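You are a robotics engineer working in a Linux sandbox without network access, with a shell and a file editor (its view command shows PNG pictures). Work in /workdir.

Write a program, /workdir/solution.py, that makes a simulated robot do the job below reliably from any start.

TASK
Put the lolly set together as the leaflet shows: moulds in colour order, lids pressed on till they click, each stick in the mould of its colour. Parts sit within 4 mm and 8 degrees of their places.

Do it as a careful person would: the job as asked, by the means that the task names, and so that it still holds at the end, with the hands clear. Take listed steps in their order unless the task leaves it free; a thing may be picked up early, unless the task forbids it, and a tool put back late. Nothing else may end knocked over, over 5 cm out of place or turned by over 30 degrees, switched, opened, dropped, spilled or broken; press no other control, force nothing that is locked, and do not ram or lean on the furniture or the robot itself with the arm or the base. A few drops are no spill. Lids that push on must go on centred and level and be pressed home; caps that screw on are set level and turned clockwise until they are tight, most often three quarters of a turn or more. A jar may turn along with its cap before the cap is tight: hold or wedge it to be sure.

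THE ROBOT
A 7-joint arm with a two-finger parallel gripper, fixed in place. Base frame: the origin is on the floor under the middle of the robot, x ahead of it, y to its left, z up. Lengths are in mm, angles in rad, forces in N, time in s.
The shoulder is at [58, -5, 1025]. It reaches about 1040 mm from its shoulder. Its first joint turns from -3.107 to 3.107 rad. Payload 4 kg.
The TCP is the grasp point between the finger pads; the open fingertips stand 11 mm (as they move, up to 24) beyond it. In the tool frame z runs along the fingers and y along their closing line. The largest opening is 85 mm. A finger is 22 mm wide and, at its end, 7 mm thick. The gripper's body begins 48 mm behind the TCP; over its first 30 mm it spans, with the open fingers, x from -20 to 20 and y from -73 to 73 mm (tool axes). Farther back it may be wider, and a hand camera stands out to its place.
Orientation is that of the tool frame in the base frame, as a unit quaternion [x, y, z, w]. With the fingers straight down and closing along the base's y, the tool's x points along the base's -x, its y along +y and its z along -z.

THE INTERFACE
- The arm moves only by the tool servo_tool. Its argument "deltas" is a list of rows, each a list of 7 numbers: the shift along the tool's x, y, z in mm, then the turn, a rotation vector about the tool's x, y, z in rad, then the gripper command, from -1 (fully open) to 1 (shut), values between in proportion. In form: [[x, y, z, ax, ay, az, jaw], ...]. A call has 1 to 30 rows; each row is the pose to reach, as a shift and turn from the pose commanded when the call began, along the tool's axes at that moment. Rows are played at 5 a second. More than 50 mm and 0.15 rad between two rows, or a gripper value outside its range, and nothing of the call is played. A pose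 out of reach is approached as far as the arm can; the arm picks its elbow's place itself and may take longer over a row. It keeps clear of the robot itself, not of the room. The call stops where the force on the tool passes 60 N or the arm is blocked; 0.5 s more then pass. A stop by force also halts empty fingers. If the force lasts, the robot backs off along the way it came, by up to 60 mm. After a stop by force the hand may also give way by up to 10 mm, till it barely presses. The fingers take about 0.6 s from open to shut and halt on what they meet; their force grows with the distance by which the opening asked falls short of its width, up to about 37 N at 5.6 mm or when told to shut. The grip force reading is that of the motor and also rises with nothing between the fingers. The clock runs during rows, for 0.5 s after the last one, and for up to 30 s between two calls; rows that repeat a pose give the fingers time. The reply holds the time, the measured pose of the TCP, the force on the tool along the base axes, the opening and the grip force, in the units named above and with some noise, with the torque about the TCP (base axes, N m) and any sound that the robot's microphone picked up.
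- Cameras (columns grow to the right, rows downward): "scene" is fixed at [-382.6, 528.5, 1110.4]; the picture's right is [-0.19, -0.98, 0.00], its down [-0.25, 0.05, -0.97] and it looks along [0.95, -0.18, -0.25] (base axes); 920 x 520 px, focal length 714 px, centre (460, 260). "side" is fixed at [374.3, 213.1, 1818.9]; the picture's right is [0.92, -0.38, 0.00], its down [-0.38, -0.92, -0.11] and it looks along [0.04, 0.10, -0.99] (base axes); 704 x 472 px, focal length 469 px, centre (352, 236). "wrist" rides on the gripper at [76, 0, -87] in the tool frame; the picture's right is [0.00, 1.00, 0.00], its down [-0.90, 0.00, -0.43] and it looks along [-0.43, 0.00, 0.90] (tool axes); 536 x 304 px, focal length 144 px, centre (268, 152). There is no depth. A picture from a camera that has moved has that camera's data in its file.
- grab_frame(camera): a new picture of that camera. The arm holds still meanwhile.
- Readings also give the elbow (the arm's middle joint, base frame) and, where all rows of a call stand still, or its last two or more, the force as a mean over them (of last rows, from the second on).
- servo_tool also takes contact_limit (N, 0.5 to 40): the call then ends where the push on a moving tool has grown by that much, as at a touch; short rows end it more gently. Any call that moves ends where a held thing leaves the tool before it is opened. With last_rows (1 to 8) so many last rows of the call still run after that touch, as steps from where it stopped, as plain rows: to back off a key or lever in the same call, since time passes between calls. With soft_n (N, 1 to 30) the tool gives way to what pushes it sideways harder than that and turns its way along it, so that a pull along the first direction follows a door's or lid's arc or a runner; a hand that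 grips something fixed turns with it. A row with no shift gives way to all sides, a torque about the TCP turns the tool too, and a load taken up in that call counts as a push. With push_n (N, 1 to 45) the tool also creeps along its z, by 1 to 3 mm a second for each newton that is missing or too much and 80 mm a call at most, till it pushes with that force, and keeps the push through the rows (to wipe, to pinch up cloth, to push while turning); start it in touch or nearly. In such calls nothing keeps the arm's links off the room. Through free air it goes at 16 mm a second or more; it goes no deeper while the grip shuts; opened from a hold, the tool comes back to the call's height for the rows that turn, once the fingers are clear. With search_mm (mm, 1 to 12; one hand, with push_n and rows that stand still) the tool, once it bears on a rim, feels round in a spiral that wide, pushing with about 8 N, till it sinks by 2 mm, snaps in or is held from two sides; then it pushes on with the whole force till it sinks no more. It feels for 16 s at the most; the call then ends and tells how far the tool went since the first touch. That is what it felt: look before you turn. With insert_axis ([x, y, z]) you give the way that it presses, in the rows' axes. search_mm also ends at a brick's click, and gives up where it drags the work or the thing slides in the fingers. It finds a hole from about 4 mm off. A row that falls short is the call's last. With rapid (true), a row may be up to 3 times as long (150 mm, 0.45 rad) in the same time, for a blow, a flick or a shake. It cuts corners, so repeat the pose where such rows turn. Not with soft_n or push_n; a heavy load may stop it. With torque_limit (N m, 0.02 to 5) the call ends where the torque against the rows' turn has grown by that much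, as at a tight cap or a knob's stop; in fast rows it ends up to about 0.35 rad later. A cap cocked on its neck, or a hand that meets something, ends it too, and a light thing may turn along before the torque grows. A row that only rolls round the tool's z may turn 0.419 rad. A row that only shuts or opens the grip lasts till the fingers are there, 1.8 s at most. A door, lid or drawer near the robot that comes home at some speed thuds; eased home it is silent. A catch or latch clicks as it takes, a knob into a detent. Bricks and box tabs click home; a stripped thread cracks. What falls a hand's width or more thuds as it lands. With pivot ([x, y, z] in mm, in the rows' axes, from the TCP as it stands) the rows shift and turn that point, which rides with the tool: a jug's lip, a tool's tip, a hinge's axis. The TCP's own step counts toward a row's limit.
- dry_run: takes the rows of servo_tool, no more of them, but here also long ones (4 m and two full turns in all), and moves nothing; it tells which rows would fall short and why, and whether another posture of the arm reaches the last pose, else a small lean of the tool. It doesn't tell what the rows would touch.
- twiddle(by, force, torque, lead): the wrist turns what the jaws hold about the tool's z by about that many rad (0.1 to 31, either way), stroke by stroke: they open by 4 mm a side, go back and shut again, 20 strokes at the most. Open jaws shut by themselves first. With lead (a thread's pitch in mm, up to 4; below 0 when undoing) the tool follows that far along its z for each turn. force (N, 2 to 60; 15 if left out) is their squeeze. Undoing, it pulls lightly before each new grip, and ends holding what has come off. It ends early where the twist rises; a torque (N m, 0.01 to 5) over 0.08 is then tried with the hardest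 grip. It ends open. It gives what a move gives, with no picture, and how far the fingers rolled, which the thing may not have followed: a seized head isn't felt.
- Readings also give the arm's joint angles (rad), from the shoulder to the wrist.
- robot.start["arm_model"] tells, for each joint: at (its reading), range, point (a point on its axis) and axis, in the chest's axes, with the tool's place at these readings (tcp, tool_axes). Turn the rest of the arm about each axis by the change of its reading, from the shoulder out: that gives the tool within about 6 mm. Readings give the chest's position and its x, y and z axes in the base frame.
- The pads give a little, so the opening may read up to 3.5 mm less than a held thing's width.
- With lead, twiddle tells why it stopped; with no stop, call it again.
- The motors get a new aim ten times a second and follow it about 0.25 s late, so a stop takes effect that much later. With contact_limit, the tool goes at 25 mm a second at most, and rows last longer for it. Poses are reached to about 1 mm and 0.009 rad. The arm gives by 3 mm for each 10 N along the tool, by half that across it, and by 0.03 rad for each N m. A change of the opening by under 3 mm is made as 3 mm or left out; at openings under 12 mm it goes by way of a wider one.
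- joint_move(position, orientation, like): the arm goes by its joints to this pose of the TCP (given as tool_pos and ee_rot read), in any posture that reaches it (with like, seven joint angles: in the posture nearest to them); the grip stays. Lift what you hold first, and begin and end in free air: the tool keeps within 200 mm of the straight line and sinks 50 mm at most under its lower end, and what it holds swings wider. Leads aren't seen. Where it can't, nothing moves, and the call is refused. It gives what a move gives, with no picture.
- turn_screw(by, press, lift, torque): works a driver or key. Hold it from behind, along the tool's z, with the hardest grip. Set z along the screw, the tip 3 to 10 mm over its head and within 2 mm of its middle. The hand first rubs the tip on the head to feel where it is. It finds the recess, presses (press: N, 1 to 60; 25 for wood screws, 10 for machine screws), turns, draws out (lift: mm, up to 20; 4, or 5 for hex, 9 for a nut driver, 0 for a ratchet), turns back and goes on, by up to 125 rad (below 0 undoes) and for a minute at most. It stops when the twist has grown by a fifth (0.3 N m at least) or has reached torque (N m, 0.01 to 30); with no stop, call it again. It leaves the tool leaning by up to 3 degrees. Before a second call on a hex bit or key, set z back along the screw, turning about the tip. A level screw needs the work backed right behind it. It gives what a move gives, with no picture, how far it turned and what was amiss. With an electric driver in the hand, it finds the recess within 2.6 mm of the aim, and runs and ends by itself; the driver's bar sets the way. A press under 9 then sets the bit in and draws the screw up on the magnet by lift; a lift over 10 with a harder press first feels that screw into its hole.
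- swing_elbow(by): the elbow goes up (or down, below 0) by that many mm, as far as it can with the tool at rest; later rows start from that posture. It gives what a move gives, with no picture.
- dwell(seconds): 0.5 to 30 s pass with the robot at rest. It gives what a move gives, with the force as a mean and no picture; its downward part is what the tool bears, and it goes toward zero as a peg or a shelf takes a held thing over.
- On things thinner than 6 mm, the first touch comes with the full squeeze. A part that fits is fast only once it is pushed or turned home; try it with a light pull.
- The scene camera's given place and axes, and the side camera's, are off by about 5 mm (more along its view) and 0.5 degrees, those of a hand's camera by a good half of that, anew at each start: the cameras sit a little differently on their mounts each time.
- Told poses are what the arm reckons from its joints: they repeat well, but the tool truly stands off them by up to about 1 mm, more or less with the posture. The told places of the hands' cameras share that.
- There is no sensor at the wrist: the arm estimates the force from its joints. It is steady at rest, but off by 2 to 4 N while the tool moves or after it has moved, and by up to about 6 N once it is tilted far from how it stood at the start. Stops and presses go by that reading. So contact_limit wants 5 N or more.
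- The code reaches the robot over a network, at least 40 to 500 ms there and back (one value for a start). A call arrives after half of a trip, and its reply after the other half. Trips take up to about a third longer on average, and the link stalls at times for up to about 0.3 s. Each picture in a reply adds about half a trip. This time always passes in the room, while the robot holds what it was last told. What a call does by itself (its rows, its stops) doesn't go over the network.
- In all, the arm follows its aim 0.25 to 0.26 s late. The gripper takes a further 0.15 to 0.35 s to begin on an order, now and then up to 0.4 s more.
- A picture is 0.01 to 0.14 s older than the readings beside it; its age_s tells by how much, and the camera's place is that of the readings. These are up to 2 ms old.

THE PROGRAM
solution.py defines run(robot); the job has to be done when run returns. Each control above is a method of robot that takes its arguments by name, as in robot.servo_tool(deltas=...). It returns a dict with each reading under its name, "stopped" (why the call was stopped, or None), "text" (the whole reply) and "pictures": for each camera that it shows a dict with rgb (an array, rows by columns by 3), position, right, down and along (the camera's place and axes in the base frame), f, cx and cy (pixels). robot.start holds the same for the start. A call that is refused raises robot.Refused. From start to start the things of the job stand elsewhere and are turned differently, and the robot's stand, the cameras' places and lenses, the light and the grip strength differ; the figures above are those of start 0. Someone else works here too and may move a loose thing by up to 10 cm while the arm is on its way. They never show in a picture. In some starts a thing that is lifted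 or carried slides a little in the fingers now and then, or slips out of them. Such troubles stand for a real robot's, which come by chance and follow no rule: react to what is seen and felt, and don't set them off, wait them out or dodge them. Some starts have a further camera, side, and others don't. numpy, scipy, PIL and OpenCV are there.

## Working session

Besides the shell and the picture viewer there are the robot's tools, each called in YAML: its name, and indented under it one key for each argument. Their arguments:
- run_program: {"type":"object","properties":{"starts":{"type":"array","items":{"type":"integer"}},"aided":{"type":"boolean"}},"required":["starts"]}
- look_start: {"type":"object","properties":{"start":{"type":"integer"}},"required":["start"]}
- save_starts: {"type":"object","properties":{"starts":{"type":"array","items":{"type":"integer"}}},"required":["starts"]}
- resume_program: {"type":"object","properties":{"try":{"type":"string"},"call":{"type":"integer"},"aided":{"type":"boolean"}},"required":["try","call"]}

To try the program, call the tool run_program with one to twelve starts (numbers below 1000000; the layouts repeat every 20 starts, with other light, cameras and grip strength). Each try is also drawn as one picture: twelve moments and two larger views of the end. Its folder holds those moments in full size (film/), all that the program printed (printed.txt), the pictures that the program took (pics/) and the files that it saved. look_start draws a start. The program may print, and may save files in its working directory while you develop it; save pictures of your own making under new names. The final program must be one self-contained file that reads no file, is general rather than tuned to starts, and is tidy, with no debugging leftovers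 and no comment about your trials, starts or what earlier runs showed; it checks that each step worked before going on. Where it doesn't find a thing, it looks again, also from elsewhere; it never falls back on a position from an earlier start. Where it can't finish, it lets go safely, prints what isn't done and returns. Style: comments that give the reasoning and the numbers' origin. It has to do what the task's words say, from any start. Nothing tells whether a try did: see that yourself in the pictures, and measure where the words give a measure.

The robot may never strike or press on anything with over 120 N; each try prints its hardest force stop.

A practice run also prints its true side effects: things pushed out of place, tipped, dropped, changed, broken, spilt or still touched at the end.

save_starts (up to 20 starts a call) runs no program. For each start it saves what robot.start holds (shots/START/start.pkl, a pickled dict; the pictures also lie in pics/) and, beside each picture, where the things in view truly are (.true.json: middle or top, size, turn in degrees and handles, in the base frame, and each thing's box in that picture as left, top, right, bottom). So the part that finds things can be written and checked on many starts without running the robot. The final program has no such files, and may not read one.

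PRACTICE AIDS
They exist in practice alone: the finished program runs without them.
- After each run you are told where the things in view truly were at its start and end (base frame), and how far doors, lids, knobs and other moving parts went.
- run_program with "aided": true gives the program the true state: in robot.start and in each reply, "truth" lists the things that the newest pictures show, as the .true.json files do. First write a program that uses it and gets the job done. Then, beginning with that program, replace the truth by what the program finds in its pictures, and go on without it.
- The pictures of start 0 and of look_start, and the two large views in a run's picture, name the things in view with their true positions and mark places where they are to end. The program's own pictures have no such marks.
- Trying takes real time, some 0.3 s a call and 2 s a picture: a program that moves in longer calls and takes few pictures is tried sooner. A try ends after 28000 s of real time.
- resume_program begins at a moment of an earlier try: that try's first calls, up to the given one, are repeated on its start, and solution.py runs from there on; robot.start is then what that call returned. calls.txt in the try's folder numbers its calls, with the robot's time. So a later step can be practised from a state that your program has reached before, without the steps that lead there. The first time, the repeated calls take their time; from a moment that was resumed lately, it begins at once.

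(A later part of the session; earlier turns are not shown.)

```bash
cd /workdir && cat src/d_arm.py
```

```text
# ----------------------------------------------------------------------------
# The arm
# ----------------------------------------------------------------------------

class Trouble(Exception):
    """A step did not go as planned; the caller looks again and tries anew."""


class Kinematics:
    """The arm with its elbow up, which is how it likes to stand."""

    def __init__(self, start):
        model = start["arm_model"]
        points = np.array(model["point"], float)
        self.shoulder = np.array(start["chest position"]) + [*points[0, :2], points[1, 2]]
        self.upper = norm(points[3] - points[1])
        self.fore = norm(points[5] - points[3])
        self.hand = norm(np.array(model["tcp"]) - points[5])

    def bearing(self, pos):
        return np.arctan2(pos[..., 1] - self.shoulder[1], pos[..., 0] - self.shoulder[0])

    def around(self, bearing, radius, z):
        return np.array([self.shoulder[0] + radius * np.cos(bearing),
                         self.shoulder[1] + radius * np.sin(bearing), z])

    def stance(self, pos, lean):
        """The hand at pos, leaning outward, with the camera on its far side."""
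        bearing = self.bearing(pos)
        return hand_pose(pos, bearing + np.pi, np.array([np.sin(bearing), -np.cos(bearing), 0]) * lean)

    def posture(self, tools):
        """For one pose or many: the length left to stretch, and the last three joints
        (the forearm's twist, the wrist's bend, the hand's roll)."""
        fingers = tools[..., :3, 2]
        wrist = tools[..., :3, 3] - self.hand * fingers - self.shoulder
        span, level = norm(wrist, axis=-1), norm(wrist[..., :2], axis=-1)
        at_wrist = np.arccos(np.clip(
            (self.fore ** 2 + span ** 2 - self.upper ** 2) / (2 * self.fore * span), -1, 1))
        slope = (np.arctan2(wrist[..., 2], level) - at_wrist)[..., None]
        outward = wrist * [1, 1, 0] / level[..., None]
        forearm = outward * np.cos(slope) + UP * np.sin(slope)
        under = outward * np.sin(slope) - UP * np.cos(slope)
        twist = np.arctan2((fingers * np.cross(UP, outward)).sum(-1), (fingers * under).sum(-1))
        bend = np.arccos(np.clip((forearm * fingers).sum(-1), -1, 1))
        hinge = np.cross(fingers, forearm)
        roll = -np.arctan2((hinge * tools[..., :3, 0]).sum(-1), (hinge * tools[..., :3, 1]).sum(-1))
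        return self.upper + self.fore - span, abs(twist), bend, roll

    def reaches(self, tools):
        """The wrist bends to 2.04 rad and rolls to 3.05; keep off both, off the tightly
        folded elbow, and off the straight wrist, where the arm may flip over."""
        slack, twist, bend, roll = self.posture(tools)
        return ((slack > 10) & (slack < 420) & (bend > 0.4 + 0.15 * twist) & (bend < 1.95)
                & (twist < 1.45) & (abs(roll) < 2.65 - 0.5 * twist))

    def within_reach(self, tool):
        """The pose, drawn in, pushed out or leaned back as far as the arm needs it."""
        for _ in range(100):
            slack, twist, bend, _ = self.posture(tool)
            bearing = self.bearing(tool[:3, 3])
            outward = np.array([np.cos(bearing), np.sin(bearing), 0])
            if not 7 < slack < 440 or bend > 1.97:
                tool = shift(*outward * (3 if slack >= 440 else -3)) @ tool
            elif bend < 0.36 + 0.15 * twist or twist > 1.5:
                tool = pose(turn(*np.cross(UP, outward) * 0.02)[:3, :3] @ tool[:3, :3], tool[:3, 3])
            else:
                break
        return tool


def jaw_command(width):
    """Opening against command, as the gripper's own readings give it."""
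    return float(np.interp(width, [0, 8.3, 17.3, 30.1, 41.9, 64.0, 85.1],
                           [1, 0.8, 0.6, 0.3, 0, -0.5, -1]))


def between(start, end, step=35.0, angle=0.13):
    """Even steps from start (left out) to end; the rows' limits are 50 mm and 0.15 rad."""
    delta = inverse(start) @ end
    six = np.r_[delta[:3, 3], rotvec(delta)]
    count = int(max(norm(six[:3]) / step, norm(six[3:]) / angle) - 1e-6) + 1
    return [start @ nudge(six * k / count) for k in range(1, count + 1)]


class Arm:
    """Absolute moves on top of servo_tool, whose rows count from the commanded pose.
    `at` is the measured pose and `aim` the best guess at the commanded one."""

    def __init__(self, robot):
        self.robot = robot
        self.kin = Kinematics(robot.start)
        self.heard = ""
        self.take(robot.start)
        self.aim = self.at.copy()
        self.jaw = jaw_command(self.width)

    def take(self, reply):
        self.reply = reply
        self.at = pose(Rotation.from_quat(reply["ee_rot"]).as_matrix(), reply["tool_pos"])
        self.width = reply["gripper_width"]
        self.force = np.array(reply.get("mean force", reply["force"]), float)
        self.listen(reply)

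    def listen(self, reply):
        self.heard += "".join(line for line in reply.get("text", "").splitlines() if line.startswith("heard"))

    def play(self, poses, **options):
        """Run through the poses; returns why the arm stopped early, or None."""
        poses = list(poses)
        while poses:
            back, rows = inverse(self.aim), []
            for target in poses[:30]:
                step = back @ target
                if rows and norm(rotvec(step)) > 2.8:  # a rotation vector flips at pi
                    break
                rows.append([*step[:3, 3], *rotvec(step), self.jaw])
            self.take(self.robot.servo_tool(deltas=np.array(rows).tolist(), **options))
            line, poses = [self.aim] + poses[:len(rows)], poses[len(rows):]
            why = self.reply["stopped"] or ("out of reach" if "out of reach" in self.reply["text"] else None)
            if why:
                self.aim = self.stop_on(line) if "row's line" in why else self.at.copy()
                return why
            self.aim = line[-1]
        return None

    def stop_on(self, line):
        """After a touch the commanded pose lies on the rows' line, beside the tool."""
        fine = [p for a, b in zip(line, line[1:]) for p in between(a, b, 0.2, 0.01)]
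        return min(fine, key=lambda p: norm(p[:3, 3] - self.at[:3, 3]))

    def fly(self, poses):
        """A move through free air, at whose end the arm stands still."""
        why = self.play(poses + poses[-1:])
        if why:
            raise Trouble(f"the arm stopped on its way: {why}")
        # Friction leaves the tool about 0.4 mm off its aim at random. What is left
        # over after several moves is an error in the guess, and is taken out of it.
        off = inverse(self.aim) @ self.at
        share = 0.3 if norm(off[:3, 3]) < 2 and norm(rotvec(off)) < 0.015 else 1.0
        self.aim = self.aim @ nudge(np.r_[off[:3, 3], rotvec(off)] * share)

    def line(self, target, step=25.0):
        self.fly(between(self.aim, target, step))

    def feel(self, target, step=4.0, limit=6.0):
        """Toward the target until something pushes back; tells whether it did."""
        why = self.play(between(self.aim, target, step), contact_limit=limit)
        if why and "force" not in why:
            raise Trouble(f"the arm stopped: {why}")
        return bool(why)

    def set_jaw(self, width):
        self.jaw = jaw_command(width)
        self.play([self.aim])

    def across(self, start, end, bulge=0.0, step=35.0):
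        """Poses from start to end, both included, bent aside by the bulge. The hand turns
        the way round that the last joint allows."""
        kin = self.kin
        (head0, lean0), (head1, lean1) = heading_and_lean(start), heading_and_lean(end)
        roll0, roll1 = kin.posture(start)[3], kin.posture(end)[3]
        joint = self.reply["joint angles"][6]
        if abs(joint) > 2.5:  # near its ends only the joint itself tells which end it is
            roll0 = joint + wrap(roll0 - joint)
        rough = roll1 - roll0 + wrap(kin.bearing(end[:3, 3]) - kin.bearing(start[:3, 3]))
        swing = rough + wrap(head1 - head0 - rough)
        length = norm((end - start)[:2, 3]) + 2 * norm(bulge)
        count = int(max(length / step, np.hypot(swing, norm(lean1 - lean0)) / 0.13)) + 1
        return [hand_pose(start[:3, 3] * (1 - s) + end[:3, 3] * s + bulge * min(1, 4 * s, 4 - 4 * s),
                          head0 + swing * s, lean0 * (1 - s) + lean1 * s) for s in np.arange(count + 1) / count]

    def path(self, stations, heights):
        """Rows through the stations at those heights, going straight up and down at the ends."""
        level = [at_height(tool, height) for tool, height in zip(stations, heights)]
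        poses = stations[:1]
        for corner in level + stations[-1:]:
            for here in between(poses[-1], corner, 35.0, 0.145) if not np.allclose(poses[-1], corner) else ():
                poses = poses + between(poses[-1], self.kin.within_reach(here), 45.0, 0.145)
        return poses[1:] or stations[-1:]

    def fly_high(self, end, height):
        """For ways high above everything, which need no check."""
        stations = self.across(self.aim, end)
        self.fly(self.path(stations, [height] * len(stations)))
        self.raise_elbow()

    def raise_elbow(self):
        """Left to itself the elbow drifts aside, move by move, till the arm flips over."""
        wrist = self.at[:3, 3] - self.kin.hand * self.at[:3, 2]
        aside = np.cross(UP, wrist - self.kin.shoulder)
        if abs((self.reply["elbow"] - self.kin.shoulder) @ aside) > 70 * norm(aside):
            self.take(self.robot.swing_elbow(by=300))
            LOG('elbow', np.array(self.reply["joint angles"]), (inverse(self.aim) @ self.at)[:3, 3])
            self.aim = self.at.copy()

    def flipped(self):
        """Whether shoulder or wrist are bent the other way than Kinematics reckons."""
        joints = self.reply["joint angles"]
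        return joints[5] < 0 or abs(joints[2]) > 2

    def unflip(self, tool):
        like = [self.kin.bearing(tool[:3, 3]), 0.3, 0.0, 1.5, 0.0, *self.kin.posture(tool)[2:]]
        self.take(self.robot.joint_move(position=tool[:3, 3].tolist(), like=[float(angle) for angle in like],
                                        orientation=Rotation.from_matrix(tool[:3, :3]).as_quat().tolist()))
        LOG('unflip', np.array(self.reply["joint angles"]))
        self.aim = self.at.copy()
```

```bash
cd /workdir && cat src/g_plan.py
```

```text
# ----------------------------------------------------------------------------
# Choosing grips, places and ways
# ----------------------------------------------------------------------------

# How each kind of part is handled.
#   seat      height of its middle over the rack's middle, once it is home
#   entry     how far above that it first meets the hole, mould or slot
#   lean      the most that the hand may lean there; lids need a straight push
#   axis      the better closing line: 0 across its thin way, 1 across its wide way
#   points    (height on its axis, reach of the fingertips beyond that) of the grips
#   rests     turns about its wide way in which it lies or stands by itself
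Kind = namedtuple("Kind", "seat entry lean axis points rests")
KINDS = {
    MOULD: Kind(23.0, 55.0, 1.1, 1, [*product((33, 25), (10, 6, 2, -2)), *product((0, -25), (5, 1))], (0, 1.53, -1.53)),
    LID: Kind(67.3, 7.5, 0.5, 1, [(0, depth) for depth in (4.5, 3, 1.5, 0, -1.5)], (0, np.pi / 2, -np.pi / 2)),
    STICK: Kind(66.0, 60.0, 0.95, 0, [(36, 10), *product((40, 28), (3, 0, -3))], (np.pi / 2, -np.pi / 2)),
}
HOVER = 14.0  # a part waits this far above its entry
CLEAR = 45.0  # this far up the hand is clear of a part, and a part of the 30 mm deep block
OVERHEAD = 140.0  # at this height over the table the fingertips clear all loose parts

# A place to put a part. `index` is the hole of the rack, or None for a rest on the way.
Target = namedtuple("Target", "pose entry index worth")
Move = namedtuple("Move", "score part grip opening target release")
Push = namedtuple("Push", "score part start end stroke")


@lru_cache(maxsize=None)
def section(shape, axis):
    """Points 2 mm apart on the plane between the pads, and the body's thickness at each."""
    body = shape.solids[0]
    spans = [[0.0] if k == axis else np.arange(body.low[k] + 1, body.high[k], 2) for k in range(3)]
    points = np.array(list(product(*spans)))
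    points = points[body.distance(points) < 0]
    faces = body.planes[body.planes[:, axis] > 0.1]
    return points, -2 * ((points @ faces[:, :3].T + faces[:, 3]) / faces[:, axis]).max(1)


class Grip:
    """`hold` is the tool's pose in the part's frame; the pads close along the part's `axis`."""

    def __init__(self, shape, axis, hold):
        self.axis, self.hold = axis, hold
        points, thickness = section(shape, axis)
        x, _, z = carry(inverse(hold), points).T
        tip = fingertip(thickness.max())
        under = (abs(x) < 10) & (z < tip) & (z > tip - 38)
        self.area = 4.0 * under.sum()
        self.width = round(thickness[under].max() if under.any() else thickness.max())


@lru_cache(maxsize=None)
def grips_of(shape):
    """Both closing lines, the camera on either side, the fingers from all round."""
    grips = []
    angles = np.radians([4, 9, 16, 24, 33, 45, 58, 74, 90, 106, 122, 135, 150, 165])
    for axis, side, angle, (height, depth) in product((0, 1), (1, -1), [0, np.pi, *angles, *-angles],
                                                      KINDS[shape].points):
        closing = np.eye(3)[axis]
        fingers = carry(turn(*closing * angle), -UP)
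        hold = pose(np.array([np.cross(side * closing, fingers), side * closing, fingers]).T, height * UP)
        grips.append(Grip(shape, axis, hold @ shift(0, 0, depth - fingertip(section(shape, axis)[1].max()))))
    return [grip for grip in grips if grip.area >= 70]


def backed_off(tool, distance):
    """Out the way the open hand comes in: square to its closing line first, then straight up."""
    way = UP - tool[2, 1] * tool[:3, 1]
    return raised(shift(*way / norm(way) * min(distance, 20)) @ tool, max(distance - 20, 0))


def corners_of(solids):
    return np.vstack([solid.corners for solid in solids])


def touching(tool, point):
    """The tool shifted so that the lowest part of the shut fingertips is at the point."""
    tips = carry(tool, corners_of(hand_solids(0)[:4]))
    low = tips[:, 2].min()
    return shift(*point - np.r_[tips[tips[:, 2] < low + 1, :2].mean(0), low]) @ tool


def leaning_hands(pos, headings):
    leans = [(lean * np.cos(toward), lean * np.sin(toward), 0)
             for lean, toward in product((0.15, 0.3, 0.42, 0.52, 0.62), np.arange(36) * np.pi / 18)]
    return [hand_pose(pos, heading, lean) for heading, lean in product(headings, [(0, 0, 0)] + leans)]


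def gap_to(cloud, tool, solids, most):
    """The least distance from bodies on the tool to the points, or `most` if it is more."""
    local = carry(inverse(tool), cloud)
    low, high = np.min([s.low for s in solids], 0), np.max([s.high for s in solids], 0)
    local = local[((local > low - most) & (local < high + most)).all(1)]
    for solid in solids:
        near = local[((local > solid.low - most) & (local < solid.high + most)).all(1)]
        if len(near):
            most = min(most, solid.distance(near).min())
    return most


class Planner:
    def __init__(self, scene):
        self.scene, self.kin = scene, scene.kin
        self.failed = []  # (part, tool pose) of grips and approaches that went wrong

    def cloud(self, *skip):
        """Points on everything that the hand could hit; mats count as floor."""
        return np.vstack([carry(thing.pose, thing.shape.skin)
                          for thing in self.scene.things(*skip) if thing.shape is not MAT])

    def floor_gap(self, points):
        mats = [thing.distance(points) for thing in self.scene.fixtures if thing.shape is MAT]
        return np.min([points[..., 2] - self.scene.table, *mats], axis=0)

    def off_floor(self, tool, hand):
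        """The fingertips may come within 2 mm of it; the hand's body is known less well."""
        return all(self.floor_gap(carry(tool, corners_of(solids))).min() > least
                   for solids, least in ((hand[:4], 2), (hand[4:], 12)))

    def room(self, tool, grip, cloud):
        """(clearance, opening) for the hand to come or go at this pose. The cloud includes
        the part itself, so that a wide opening wins wherever the neighbours allow it."""
        cloud = cloud[norm(cloud - tool[:3, 3], axis=1) < 380]
        shut = hand_solids(grip.width)
        if not self.off_floor(tool, shut):
            return -1, None
        # A hand that leans far brings its body down, whose shape is known only roughly.
        margin = 40 * max(np.arccos(-tool[2, 2].clip(-1, 1)) - 0.6, 0)
        best, limit = (-1, None), gap_to(cloud, tool, shut[4:], 8.0 + margin) - margin
        for spare in (18, 12, 8):
            gap, hand = limit, hand_solids(grip.width + spare)
            if min(gap, spare / 2) <= max(best[0], 2.5):
                break
            for distance in (0, 18, CLEAR):
                gap = gap_to(cloud, backed_off(tool, distance), hand, gap) if gap > 2.5 else gap
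            if gap > max(best[0], 2.5) and self.off_floor(tool, hand):
                best = gap, grip.width + spare
        return best

    def comfort(self, part, tools, rise, most_lean):
        """A score for each tool pose that needs no look at the neighbours; -inf if the
        arm can't go there and straight up from there."""
        lean = np.arccos(np.clip(-tools[:, 2, 2], -1, 1))
        able = self.kin.reaches(tools) & self.kin.reaches(raised(tools, rise))
        able &= (lean < most_lean) & (abs(tools[:, 2, 1]) < 0.6)
        # There may be a wall at the table's end: the wrist stays over the table or near the robot.
        wrist = tools[:, :3, 3] - self.kin.hand * tools[:, :3, 2]
        able &= ((self.scene.off_table(wrist) < np.maximum(self.scene.off_table(tools[:, :3, 3]) + 30, -20))
                 | (norm(wrist[:, :2] - self.kin.shoulder[:2], axis=1) < 430))
        slack, twist, _, roll = self.kin.posture(raised(tools, rise))
        score = -lean / most_lean - 0.05 * abs(roll) - 0.2 * twist - 0.02 * np.maximum(35 - slack, 0)
        for other, tool in self.failed:
            if other is part:
                score -= 1.5 * (abs(tools - tool) < [0.25, 0.25, 0.25, 25]).all((1, 2))
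        return np.where(able, score, -np.inf)

    def best(self, places, targets, grip=None):
        """The best Move of one of the (part, pose) pairs to one of the targets, or None.
        With a grip, the part is in the hand already."""
        shape, held = places[0][0].shape, grip is not None
        kind, grips = KINDS[shape], [grip] if held else grips_of(shape)
        holds = np.array([g.hold for g in grips])
        firmness = np.array([1.5 * min(g.area / 280, 1) + 0.4 * (g.axis == kind.axis) for g in grips])
        picks = np.array([np.zeros(1) if held else self.comfort(part, place @ holds, CLEAR, 1.45)
                          for part, place in places])
        puts = np.array([target.worth + self.comfort(places[0][0], target.pose @ holds, max(target.entry + HOVER, CLEAR),
                                                     1.5 if target.index is None else kind.lean) for target in targets])
        scores = picks[:, None] + puts + firmness

        @lru_cache(maxsize=None)
        def surroundings(p, t):
            part, place = places[p]
            return np.vstack([self.cloud(part), carry(place if t is None else targets[t].pose, shape.skin)])

        @lru_cache(maxsize=None)
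        def room(p, t, g):
            place = places[p][1] if t is None else targets[t].pose
            return self.room(place @ holds[g], grips[g], surroundings(p, t))

        # Clearances are dear, and add 4 at the most: stop when that can't help the rest.
        best = None
        for flat in np.argsort(-scores, axis=None):
            p, t, g = np.unravel_index(flat, scores.shape)
            if scores[p, t, g] + 4 <= (best.score + 0.05 if best else -np.inf):
                break
            gap_in, opening = (8, None) if held else room(p, None, g)
            gap_out, release = room(p, t, g) if gap_in > 0 else (-1, None)
            score = scores[p, t, g] + 0.3 * gap_in + 0.2 * gap_out
            if gap_out > 0 and (best is None or score > best.score):
                best = Move(score, places[p][0], grips[g], opening, targets[t], release)
        return best

    def goals(self, shape, index):
        """The part's place in the set; it fits either way round."""
        place = self.scene.seat(shape, index)
        return [Target(place @ way, KINDS[shape].entry, index, 0.0) for way in (np.eye(4), HALF_TURN)]

    def rests(self, part):
        """Places to put a part down and take it anew: two open spots within easy reach,
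        level under all of it, and for a stick the block's empty slots."""
        scene = self.scene
        spots = np.array([self.kin.around(scene.bearing + side, radius, scene.table + 4)
                          for side in np.arange(-1.0, 1.0, 0.025) for radius in range(400, 730, 12)])
        free, level = -scene.off_table(spots), np.inf
        for thing in scene.things(part):
            outside = (abs(carry(inverse(thing.pose), spots)[:, :2]) - thing.shape.hull.high[:2]).max(1)
            if thing.shape is MAT:
                level = np.minimum(level, abs(outside))
            else:
                free = np.minimum(free, outside if thing.shape in (RACK, HOLDER) else thing.distance(spots))
        worth = np.minimum(free, 110) - 0.1 * abs(norm(spots[:, :2] - self.kin.shoulder[:2], axis=1) - 560)
        targets = []
        for tilt in KINDS[part.shape].rests:
            corners = carry(turn(0, tilt, 0), part.shape.corners)
            foot = norm(corners[:, :2], axis=1).max()
            merit = np.where(np.minimum(free - 10, level - 3) > foot, worth, -np.inf)
            for _ in range(2):
                if np.isfinite(merit.max()):
                    spot = spots[merit.argmax()]
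                    merit[norm(spots - spot, axis=1) < 130] = -np.inf
                    height = scene.table + 8 * (self.floor_gap(spot) < 0) - corners[:, 2].min()
                    targets += [Target(flat_pose(*spot[:2], height, yaw) @ turn(0, tilt, 0), 8.0, None, 0.0)
                                for yaw in np.arange(12) * np.pi / 6]
        if part.shape is STICK:
            targets += [Target(slot @ way, 30.0, None, 0.0) for slot in scene.slots for way in (np.eye(4), HALF_TURN)
                        if all(other.distance(slot[:3, 3]) > 15 for other in scene.things() if other.shape in KINDS)]
        return targets

    def can_take(self, part, place):
        return self.best([(part, place)], [Target(place, 0.0, None, 0.0)])

    def detour(self, part, goals, grip=None):
        """The first Move of the shortest chain of rests that ends at one of the goals:
        a part that lies the wrong way is turned and stood up step by step."""
        if not grip and not self.can_take(part, part.pose):
            return None
        rests = left = self.rests(part)
        for _ in range(3 if goals else 0):
            onward = [self.best([(part, rest.pose)], goals) for rest in left]
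            leading = [rest._replace(worth=move.score - 5) for rest, move in zip(left, onward) if move]
            left = [rest for rest, move in zip(left, onward) if not move]
            if not leading:
                break
            move = self.best([(part, part.pose)], leading, grip)
            if move:
                return move
            goals = sorted(leading, key=lambda rest: -rest.worth)[:24]
        return self.best([(part, None)], rests, grip) if grip and rests else None

    def presser(self, lid):
        """The best tool pose with the shut fingertips on the middle of a lid, or None."""
        top = carry(lid.pose, LID.hull.high * UP)
        tools = np.array([touching(tool, top) for tool in leaning_hands(top, np.arange(8) * np.pi / 4)])
        scores, cloud = self.comfort(lid, tools, 25, 0.5), self.cloud(lid)
        return next((tools[k] for k in np.argsort(-scores)
                     if np.isfinite(scores[k]) and gap_to(cloud, tools[k], hand_solids(0), 6.0) > 5), None)

    def pushing(self, part):
        """For a flat part that no grip reaches, as behind the row of sticks: the best Push that
        brings it within reach, or None. It is pushed from the side, since any weight on
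        it would take the loose mat along."""
        scene, others = self.scene, [thing for thing in self.scene.things(part) if thing.shape is not MAT]

        def footing(place):
            return np.array([self.floor_gap(carry(place, points)).min() for points in (part.shape.skin, [(0, 0, 0)])])

        pushes = []
        for face in (side * axis for axis in part.pose[:3, :3].T if abs(axis[2]) < 0.5 for side in (1, -1)):
            face = face * [1, 1, 0] / norm(face[:2])
            hands = self.pushers(part, face)
            for veer in (0, 0.22, -0.22):  # a flat finger keeps the face square up to this angle
                left, good = hands, 0
                for length in range(15, 240, 15):
                    stroke = carry(turn(0, 0, veer), face) * length
                    place = shift(*stroke) @ part.pose
                    left = [(score, start, end) for score, start, end in left
                            if self.finger_room(part, shift(*stroke) @ end) > 3]
                    if (not left or good > 2 or abs(footing(place) - footing(part.pose)).max() > 2.5
                            or scene.off_table(place[:3, 3]) > -35
                            or min(other.distance(carry(place, part.shape.skin)).min() for other in others) < 3):
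                        break
                    # It may turn a little on the way, so it should end well inside a good stretch.
                    move = self.can_take(part, place)
                    good = good + 1 if move else 0
                    if move:
                        score, start, end = left[0]
                        score += move.score + 0.5 * good - length / 100 - 2 * abs(veer)
                        pushes.append(Push(score, part, start, shift(*stroke) @ end, stroke))
        return max(pushes, key=first, default=None)

    def finger_room(self, part, tool):
        """How far the shut hand is from all but the part, up to 12 mm; -1 if it can't be there."""
        if not np.isfinite(self.comfort(part, tool[None], 20, 1.0)[0]) or not self.off_floor(tool, hand_solids(0)):
            return -1
        return min(gap_to(self.cloud(part), raised(tool, up), hand_solids(0), 12.0) for up in (0, 25))

    def pushers(self, part, face):
        """The best few (score, start, touch) of the shut hand, its fingertips 3 mm over
        the floor: where it comes down behind the part, and where it meets the part."""
        hand, own = hand_solids(0), carry(part.pose, part.shape.skin)
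        middle = carry(part.pose, part.shape.solids[0].middle)
        behind = middle + face * (((own - middle) @ face).min() - 4)
        around = np.r_[behind[:2], self.scene.table + 4] + box(both(20), both(20), [0])
        behind[2] = self.scene.table + 3 + 8 * (self.floor_gap(around).min() < 0)
        headings = np.arctan2(face[1], face[0]) + np.add.outer(np.arange(4) * np.pi / 2, (0, 0.15, -0.15)).ravel()
        tools = np.array([touching(tool, behind) for tool in leaning_hands(behind, headings)])
        askew = abs(tools[:, :3, :2].transpose(0, 2, 1) @ face).min(1)  # a flat side should meet the part
        scores = self.comfort(part, tools, 20, 1.0) - 2 * askew
        found = []
        for k, aside in product(np.argsort(-scores), (0, 5, -5)):
            if not np.isfinite(scores[k]) or len(found) >= 40:
                break
            start = shift(*np.cross(UP, face) * aside) @ tools[k]
            if self.finger_room(part, start) > 3:
                for _ in range(20):
                    if gap_to(own, start, hand, 5.0) > 4:
                        break
                    start = shift(*-1.5 * face) @ start
                gap = self.finger_room(part, start)
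                if gap > 3:
                    found.append((scores[k] + gap / 3 - abs(aside) / 10, start, shift(*5 * face) @ start))
        return sorted(found, key=first, reverse=True)[:8]

    def headroom(self, tool, solids, cloud, need):
        """The least height at which the bodies on the tool keep that far off everything."""
        corners = corners_of(solids)
        for height in np.arange(tool[2, 3], self.scene.table + 400, 12):
            here = self.kin.within_reach(at_height(tool, height))
            if self.floor_gap(carry(here, corners)).min() >= need and gap_to(cloud, here, solids, 16.0) >= need:
                return height
        raise Trouble("there is no free way")

    def route(self, arm, end, load):
        """Rows to `end` that keep the hand and its load 15 mm off everything; only close to
        the two ends may it be less. The empty hand stays above the height of a mould, in
        case one has been put in its way. A load goes low and away from the table's edge,
        so that it stays on the table if it should slip."""
        scene, start, cloud = self.scene, arm.aim, self.cloud()
        solids = hand_solids(round(arm.width)) + load
        inward = np.array([np.cos(scene.bearing), np.sin(scene.bearing), 0])
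        ways = []
        for bulge in (0, 50, 100) if load and norm((end - start)[:2, 3]) > 100 else (0,):
            stations, heights = arm.across(start, end, bulge * inward, 22.0 if load else 30.0), []
            for tool in stations[1:-1]:
                aside = min(norm((tool - p)[:2, 3]) + 100 * norm((tool - p)[:3, :3], 2) for p in (start, end))
                least = min(start[2, 3], end[2, 3]) - 15 if load else scene.table + OVERHEAD
                heights.append(self.headroom(at_height(tool, least), solids, cloud, min(15, 0.5 * aside - 1)))
            # Each stretch is as high as both its ends need, and short dips are not worth it.
            heights = ndimage.maximum_filter1d([start[2, 3], *heights, end[2, 3]], 3)
            poses = arm.path(stations, ndimage.grey_closing(heights, 5))
            places = np.array([tool[:3, 3] for tool in poses])
            # What falls may bounce about half as far as it fell.
            risk = np.exp(scene.off_table(places) / (0.5 * abs(places[:, 2] - scene.table) + 5)) + 0.01
            ways.append((risk.sum(), poses))
        return min(ways, key=first)[1]
```

```bash
cd /workdir && cat src/f_scene.py
```

```text
# ----------------------------------------------------------------------------
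# What stands where
# ----------------------------------------------------------------------------

def settled(place):
    """A fit that is within 5 degrees of upright is taken to stand flat."""
    return flat_pose(*place[:3, 3], yaw_of(place)) if tilt_of(place) < 0.09 else place


def facing(place, like):
    """Things that look alike both ways round are taken the way that is nearer to `like`."""
    return place if place[:3, 0] @ like[:3, 0] > 0 else place @ HALF_TURN


class Scene:
    """Everything on the table, as the hand camera has seen it."""

    def __init__(self, robot, arm):
        self.robot, self.arm, self.kin = robot, arm, arm.kin
        picture = robot.start["pictures"]["wrist"]
        self.gain = white_balance(picture["rgb"])
        self.told = inverse(arm.at) @ camera_pose(picture)
        self.mount = self.told
        self.rack = Thing("rack", RACK)
        self.moulds = [Thing(f"{colour} mould", MOULD, k) for k, colour in enumerate(COLOURS)]
        self.sticks = [Thing(f"{colour} stick", STICK, k) for k, colour in enumerate(COLOURS)]
        self.lids = [Thing("lid", LID) for _ in COLOURS]
        self.fixtures, self.slots = [], []
        self.table = self.rim = None
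        self.held, self.in_hand = None, None  # the part in the hand, and its pose in the tool frame
        self.as_taken, self.swing = None, 0.0  # that pose before any picture, and how far its tilt may be off
        self.bearing = self.kin.bearing(arm.at[:3, 3])

    def parts(self):
        return self.moulds + self.sticks + self.lids

    def things(self, *skip):
        """All that has a known place, but for what the hand holds."""
        return [thing for thing in self.fixtures + [self.rack] + self.parts()
                if thing.pose is not None and thing is not self.held and thing not in skip]

    def seat(self, shape, index):
        """Where a part of that shape belongs at that hole."""
        return self.rack.pose @ shift(PITCH * (index - 2), 0, KINDS[shape].seat)

    def seated(self, shape, index):
        """The part of that shape which is home at that hole, or None."""
        return next((part for part in self.parts() if part.shape is shape and part.hole == index), None)

    def load(self):
        return [Solid(carry(self.in_hand, s.corners)) for s in self.held.shape.solids] if self.held else []

    def move_rack(self, place):
        for part in self.parts():
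            if part.hole is not None:
                part.pose = place @ inverse(self.rack.pose) @ part.pose
        self.rack.pose = place

    def look(self):
        reply = self.robot.grab_frame(camera="wrist")
        self.arm.listen(reply)
        picture = reply["pictures"]["wrist"]
        # The picture's axes have more digits than the arm's quaternion.
        tool = pose(camera_pose(picture)[:3, :3] @ self.told[:3, :3].T, self.arm.at[:3, 3])
        return View(picture, self.gain, tool, self.arm.width, self.mount, self.load())

    def look_from(self, tool):
        self.arm.fly_high(tool, max(self.arm.aim[2, 3], tool[2, 3]))
        return self.look()

    # --- the first look round

    def find_table(self):
        """Turns toward the middle of the wood, then gets its height from three pictures."""
        top = max(self.arm.at[2, 3], self.kin.shoulder[2] + 65)
        for attempt in range(10):
            view = self.look_from(self.kin.stance(self.kin.around(self.bearing, 450, top), 0.3))
            # Other furniture is wooden too, but farther off than the table's own patches lie apart.
            wood = ndimage.binary_opening(view.framed[1:-1, 1:-1] == WOOD)
            wood &= largest_patch(ndimage.binary_dilation(wood, iterations=20))
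            wood = view.on_plane(np.argwhere(wood)[:, ::-1], top - 350)
            wood = wood[norm(wood[:, :2] - self.kin.shoulder[:2], axis=1) < 850]
            if len(wood) < 1500:  # no table this way; go on round, within the first joint's range
                self.bearing = wrap(self.bearing + 1.1) * 0.9
                continue
            off = np.percentile(wrap(self.kin.bearing(wood) - self.bearing), (2, 98)).mean()
            self.bearing += off
            if abs(off) < 0.1 + 0.03 * attempt:
                break
        else:
            raise Trouble("no table in sight")
        sides = [self.look_from(self.kin.stance(self.kin.around(self.bearing + side, 450, top), 0.3))
                 for side in (0.4, -0.4)]
        # The mats, 8 mm thick, pull the estimate up by about half of that.
        self.table = table_height([sides[0], view, sides[1]], self.kin, self.bearing, top) - 5
        self.area = self.kin.around(*np.meshgrid(self.bearing + np.linspace(-1.15, 1.15, 9), (300, 960)),
                                    np.zeros((2, 9))).reshape(3, -1).T

    def tour(self, skew=0.0):
        """Pictures from an inner and an outer arc, high enough to carry a part over all others."""
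        stops = [(side, 420, 0.2) for side in (-0.75, 0, 0.75)]
        stops += [(side, 630, 0.42) for side in (0.7, 0.35, 0, -0.35, -0.7)]
        height = self.table + (280 if self.held else 245)
        return [self.look_from(self.kin.stance(self.kin.around(self.bearing + side + skew, radius, height), lean))
                for side, radius, lean in stops]

    def circle(self, thing):
        """Pictures all round a thing. The hand leans differently in each, which is what
        tells how far along the fingers the camera sits."""
        bearing, views = self.kin.bearing(thing.pose[:3, 3]), []
        radius = np.clip(norm(thing.pose[:2, 3] - self.kin.shoulder[:2]), 380, 650)
        spot = self.kin.around(bearing, radius, self.table + (280 if self.held else 200))
        for heading, roll in ((-2.0, 0.4), (-0.7, -0.4), (0.7, 0.4), (2.0, -0.4)):
            level = hand_pose(spot, bearing + np.pi + heading)
            for lean in (roll, -roll, 0):
                tool = level @ shift(-15, 0, 70) @ turn(lean, 0, 0) @ shift(0, 0, -70)
                if self.kin.reaches(tool):
                    views.append(self.look_from(tool))
                    break
        return views

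    def fit_rack(self, views, start, reaches, mount_spread=1e-3):
        """Fits the rack's place and, as far as asked, how the camera sits on the hand.
        That is off by some 3 mm and 0.005 rad from what is told."""
        def place(x, view):
            return view.eye @ inverse(nudge(x[4:])) @ view.back @ start @ flat_pose(*x[:4])

        spread = np.r_[4, 4, 4, 0.03, np.array([3, 3, 4, 0.006, 0.006, 0.006]) * mount_spread]
        seated = [part for part in self.parts() if part.hole is not None]
        carried = [(start @ inverse(self.rack.pose) @ part.pose, part.shape.solids) for part in seated]
        fit = Fit(RACK, GREY, views, place, spread, carried, reaches)
        fit.pose = start @ flat_pose(*fit.x[:4])
        return fit

    def search_rack(self, views):
        guesses = Plan(views, self.area).outline(RACK, self.table + 33, 4, 35)
        return max((self.fit_rack(nearest_views(views, guess, 5), guess, (5, 4, 3, 2), 0.5) for _, guess in guesses),
                   key=lambda fit: fit.support)

    def calibrate(self, views):
        for reaches in ((5, 4, 3, 2), (2, 1.5, 1.2), (1.2, 1.2)):
            fit = self.fit_rack(views, self.rack.pose, reaches, 1.0)
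            self.rack.pose, self.mount = fit.pose, self.mount @ nudge(fit.x[4:])
            for view in views:
                view.set_mount(self.mount)
        self.table = self.rack.pose[2, 3] - 33
        return fit.support

    def badge_side(self, views):
        """Above 0 if the dark badge, 60 x 8 mm on the base plate, is on the rack's -y side."""
        votes = []
        for side in (-1, 1):
            contrasts = []
            for view in views:
                levels = []
                for spans in (((-24, 24),), ((-60, -38), (38, 60))):
                    xs = np.concatenate([np.linspace(*span, 12) for span in spans])
                    points = carry(self.rack.pose, [(x, side * y, -24.5) for x in xs for y in (33.5, 35, 36.5)])
                    seen = (view.labels(points) != HAND) & ~hidden(view.eye[:3, 3], points, bodies([self.rack]))
                    if seen.mean() > 0.8:
                        levels.append(np.median(sample(view.whiteness, view.pixels(points[None, seen]))))
                if len(levels) == 2:
                    contrasts.append(levels[1] - levels[0])
            votes.append(np.median(contrasts) if contrasts else 0.0)
        return votes[0] - votes[1]

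    def find_fixtures(self, plan):
        wood = plan.wood(self.table + 4)
        score, place = find_leaflet(plan, wood, self.table, self.bearing)
        self.fixtures = [Thing("leaflet", LEAFLET, place=place)] * bool(score > 0.65)
        for thing in self.fixtures:
            wood[thing.distance(plan.level(self.table + 0.5)) < 1] = 0
        for score, place in plan.patch(-wood, MAT.solids[0], 16, np.arange(0, np.pi, 0.035), self.table, 2, 230):
            if score > 0.9:
                fit = fit_pose(MAT, GREY, nearest_views(plan.views, place, 6), place, (4, 0.01, 1e-4, 0.03))
                self.fixtures.append(Thing("mat", MAT, place=fit.pose))
        self.fixtures += [Thing("holder", HOLDER, place=place)
                          for score, place in plan.outline(HOLDER, self.table) if score > 0.45]
        top = [plan.xy[largest_patch(wood > 0.5)]]
        top += [thing.corners()[:, :2] for thing in self.fixtures if thing.shape is MAT]
        outline = cv2.approxPolyDP(cv2.convexHull(np.vstack(top).astype(np.float32)), 5, True)
        self.rim = ConvexHull(outline[:, 0]).equations

    def off_table(self, points):
        """How far beyond the table's edge, below 0 on it."""
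        return (points[..., :2] @ self.rim[:, :2].T + self.rim[:, 2]).max(-1)

    def allowed(self, points):
        """Where a part can be: on the table, and not in the leaflet with its coloured drawings."""
        result = self.off_table(points) < 45
        for thing in self.fixtures:
            if thing.shape is LEAFLET:
                result &= thing.distance(points) > 8
        return result

    def over_rack(self, points):
        return RACK.hull.distance(carry(inverse(self.rack.pose), points) * [1, 1, 0]) < 8

    def find_block(self):
        """The block lies along the row of upright sticks, which stand 47 mm apart in it."""
        spots = np.array([s.pose[:3, 3] for s in self.sticks if s.pose is not None and tilt_of(s.pose) < 0.2])
        best = 2
        for a in spots:
            for b in spots:
                for index in range(5) if norm(b - a) > 40 else ():
                    block = flat_pose(*a[:2], self.table, np.arctan2(*(b - a)[1::-1])) @ shift(47 * (2 - index), 0, 0)
                    slots = [block @ shift(47 * k, 0, 60.5) for k in range(-2, 3)]
                    filled = sum(np.exp(-(norm(spots - slot[:3, 3], axis=1).min() / 6) ** 2) for slot in slots)
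                    if filled > best:
                        best, found = filled, (block, slots)
        if best > 2:
            self.fixtures.append(Thing("block", BLOCK, place=found[0]))
            self.slots = found[1]

    def first_survey(self):
        self.find_table()
        for skew in (0, 0.15, -0.15):
            views = self.tour(skew)
            self.rack.pose = self.search_rack(views).pose
            views += self.circle(self.rack)
            support, badge = self.calibrate(views), self.badge_side(views)
            if support > 0.5 and abs(badge) > 0.2:
                break
        else:
            raise Trouble("the rack or its badge can't be made out")
        if badge < 0:
            self.rack.pose = self.rack.pose @ HALF_TURN
        plan = Plan(views, self.area)
        self.find_fixtures(plan)
        self.find_parts(plan)
        self.find_block()
        self.find_parts(plan)
        self.look_closer([part for part in self.parts() if part.pose is not None and tilt_of(part.pose) > 0.6], views)

    # --- finding the parts, at first and whenever one has moved

    def fit_near(self, thing, views, guess, spread=(2, 1.5, 0.03, 0.05), reaches=(3, 2, 1.5)):
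        return fit_pose(thing.shape, thing.label, nearest_views(views, guess) or views[-1:], guess, spread,
                        bodies(self.things(thing)), reaches)

    def confirm(self, part, views, guess):
        """The part's fit near the guess, if it is there."""
        fit = self.fit_near(part, views, guess)
        LOG('confirm', part.name, len(views), fit)
        return fit if fit.seen > 20 and fit.support > (0.5 if part.shape is LID else 0.38) else None

    def gone(self, thing, views):
        """True only if the pictures show its place well, and without it."""
        fit = self.fit_near(thing, views, thing.pose, reaches=(2, 1.5))
        LOG('gone', thing.name, len(views), fit)
        return fit.seen > 30 and fit.support < 0.15

    def check(self, view, trusted=()):
        """Someone else works here too: all that the picture shows nearby must still be in place."""
        for thing in self.things(*self.fixtures, *trusted):
            if thing.hole is None and norm(thing.pose[:3, 3] - view.eye[:3, 3]) < 320 and self.gone(thing, [view]):
                raise Trouble(f"the {thing.name} has been moved")

    def find_parts(self, plan):
        """Returns the parts that had to be searched for and were found."""
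        loose = [part for part in self.parts() if part.hole is None and part is not self.held]
        for part in loose:
            guesses = [part.pose] if part.pose is not None else []
            if part.shape is STICK:  # in a slot it faces along the block
                guesses = [slot for slot in self.slots if not guesses or norm((slot - guesses[0])[:3, 3]) < 25] + guesses
            fits = [fit for fit in (self.confirm(part, plan.views, guess) for guess in guesses) if fit]
            part.pose = settled(fits[0].pose) if fits else None
        lost = [part for part in loose if part.pose is None]
        space = ColourSpace(plan, self.table, self.allowed) if any(part.shape is not LID for part in lost) else None
        for part in lost:
            fit = space.find(part, self.things()) if part.shape is not LID else None
            part.pose = settled(fit.pose) if fit and fit.support > 0.22 else None
        # A lid that has slipped may also lie on the rack's plate or on the moulds' rims.
        for floor, allowed in ((0, self.allowed), (59, self.over_rack), (93, self.over_rack)):
            lids = [part for part in lost if part.shape is LID and part.pose is None]
            if lids and (floor == 0 or self.seated(MOULD, 0)):
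                for lid, fit in zip(lids, find_lids(plan, self.table + floor, allowed, self.things(), len(lids))):
                    lid.pose = settled(fit.pose)
        return [part for part in lost if part.pose is not None]

    def look_closer(self, parts, views):
        """From afar, a part that lies or leans is easily taken the wrong way round."""
        for part in parts[:3]:
            views = views + self.circle(part)
            part.pose = None
        if parts:
            self.find_parts(Plan(views, self.area))

    def survey(self, skew):
        """Looks round again, after something has moved or dropped."""
        views = self.tour(skew)
        fit = self.fit_rack(nearest_views(views, self.rack.pose, 5), self.rack.pose, (3, 2, 1.5))
        LOG('survey rack', '', len(views), fit)
        if fit.support < 0.45:
            fit = max(fit, self.search_rack(views), key=lambda f: f.support)
        self.move_rack(facing(fit.pose, self.rack.pose))
        for index, shape in product(range(5), (STICK, LID, MOULD)):
            # What bears a part that is in place is there too, though little of it may show.
            part, above = self.seated(shape, index), self.seated({MOULD: LID, LID: STICK}.get(shape), index)
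            if part and not above and self.gone(part, views):
                part.hole = None
        self.look_closer(self.find_parts(Plan(views, self.area)), views)

    def fit_in_hand(self, view):
        """Updates how the held part sits between the pads; tells whether it has slid.
        The pads fix three of its freedoms, and it can slide and swing in the other three."""
        bare = copy(view)
        bare.hand = view.fingers

        def attempt(start, spread, reaches):
            def place(x, _=None):
                return shift(0, 0, 10) @ nudge(x) @ shift(0, 0, -10) @ start

            fit = Fit(self.held.shape, self.held.label, [bare], lambda x, v: v.tool @ place(x), spread, (), reaches)
            fit.pose = place(fit.x)
            return fit

        steady = attempt(self.as_taken, (0.5, 0.3, 0.6, 0.008, self.swing, 0.012), (2.5, 1.5, 1.2))
        free = (5, 0.3, 5, 0.008, 0.2, 0.012)
        slid = attempt(self.in_hand, free, (5, 4, 3, 2, 1.5, 1.2))
        if max(steady.support, slid.support) < 0.5:
            for x, z, swing in product((-6, 0, 6), (0, 7, 14), (-0.5, -0.25, 0, 0.25, 0.5)):
                start = shift(x, 0, z + 10) @ turn(0, swing, 0) @ shift(0, 0, -10) @ self.in_hand
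                slid = max(slid, attempt(start, free, (5, 3, 2, 1.2)), key=lambda f: f.support * min(f.seen, 40))
        LOG('steady', self.held.name, 1, steady); LOG('slid', self.held.name, 1, slid)
        fit = slid if slid.support > steady.support + 0.08 else steady
        change = inverse(self.in_hand) @ fit.pose
        if fit.support < 0.3:
            return False
        self.in_hand = fit.pose
        if fit is slid:
            self.as_taken, self.swing = fit.pose, 0.03
        return norm(change[:3, 3]) > 3 or norm(rotvec(change)) > 0.06
```

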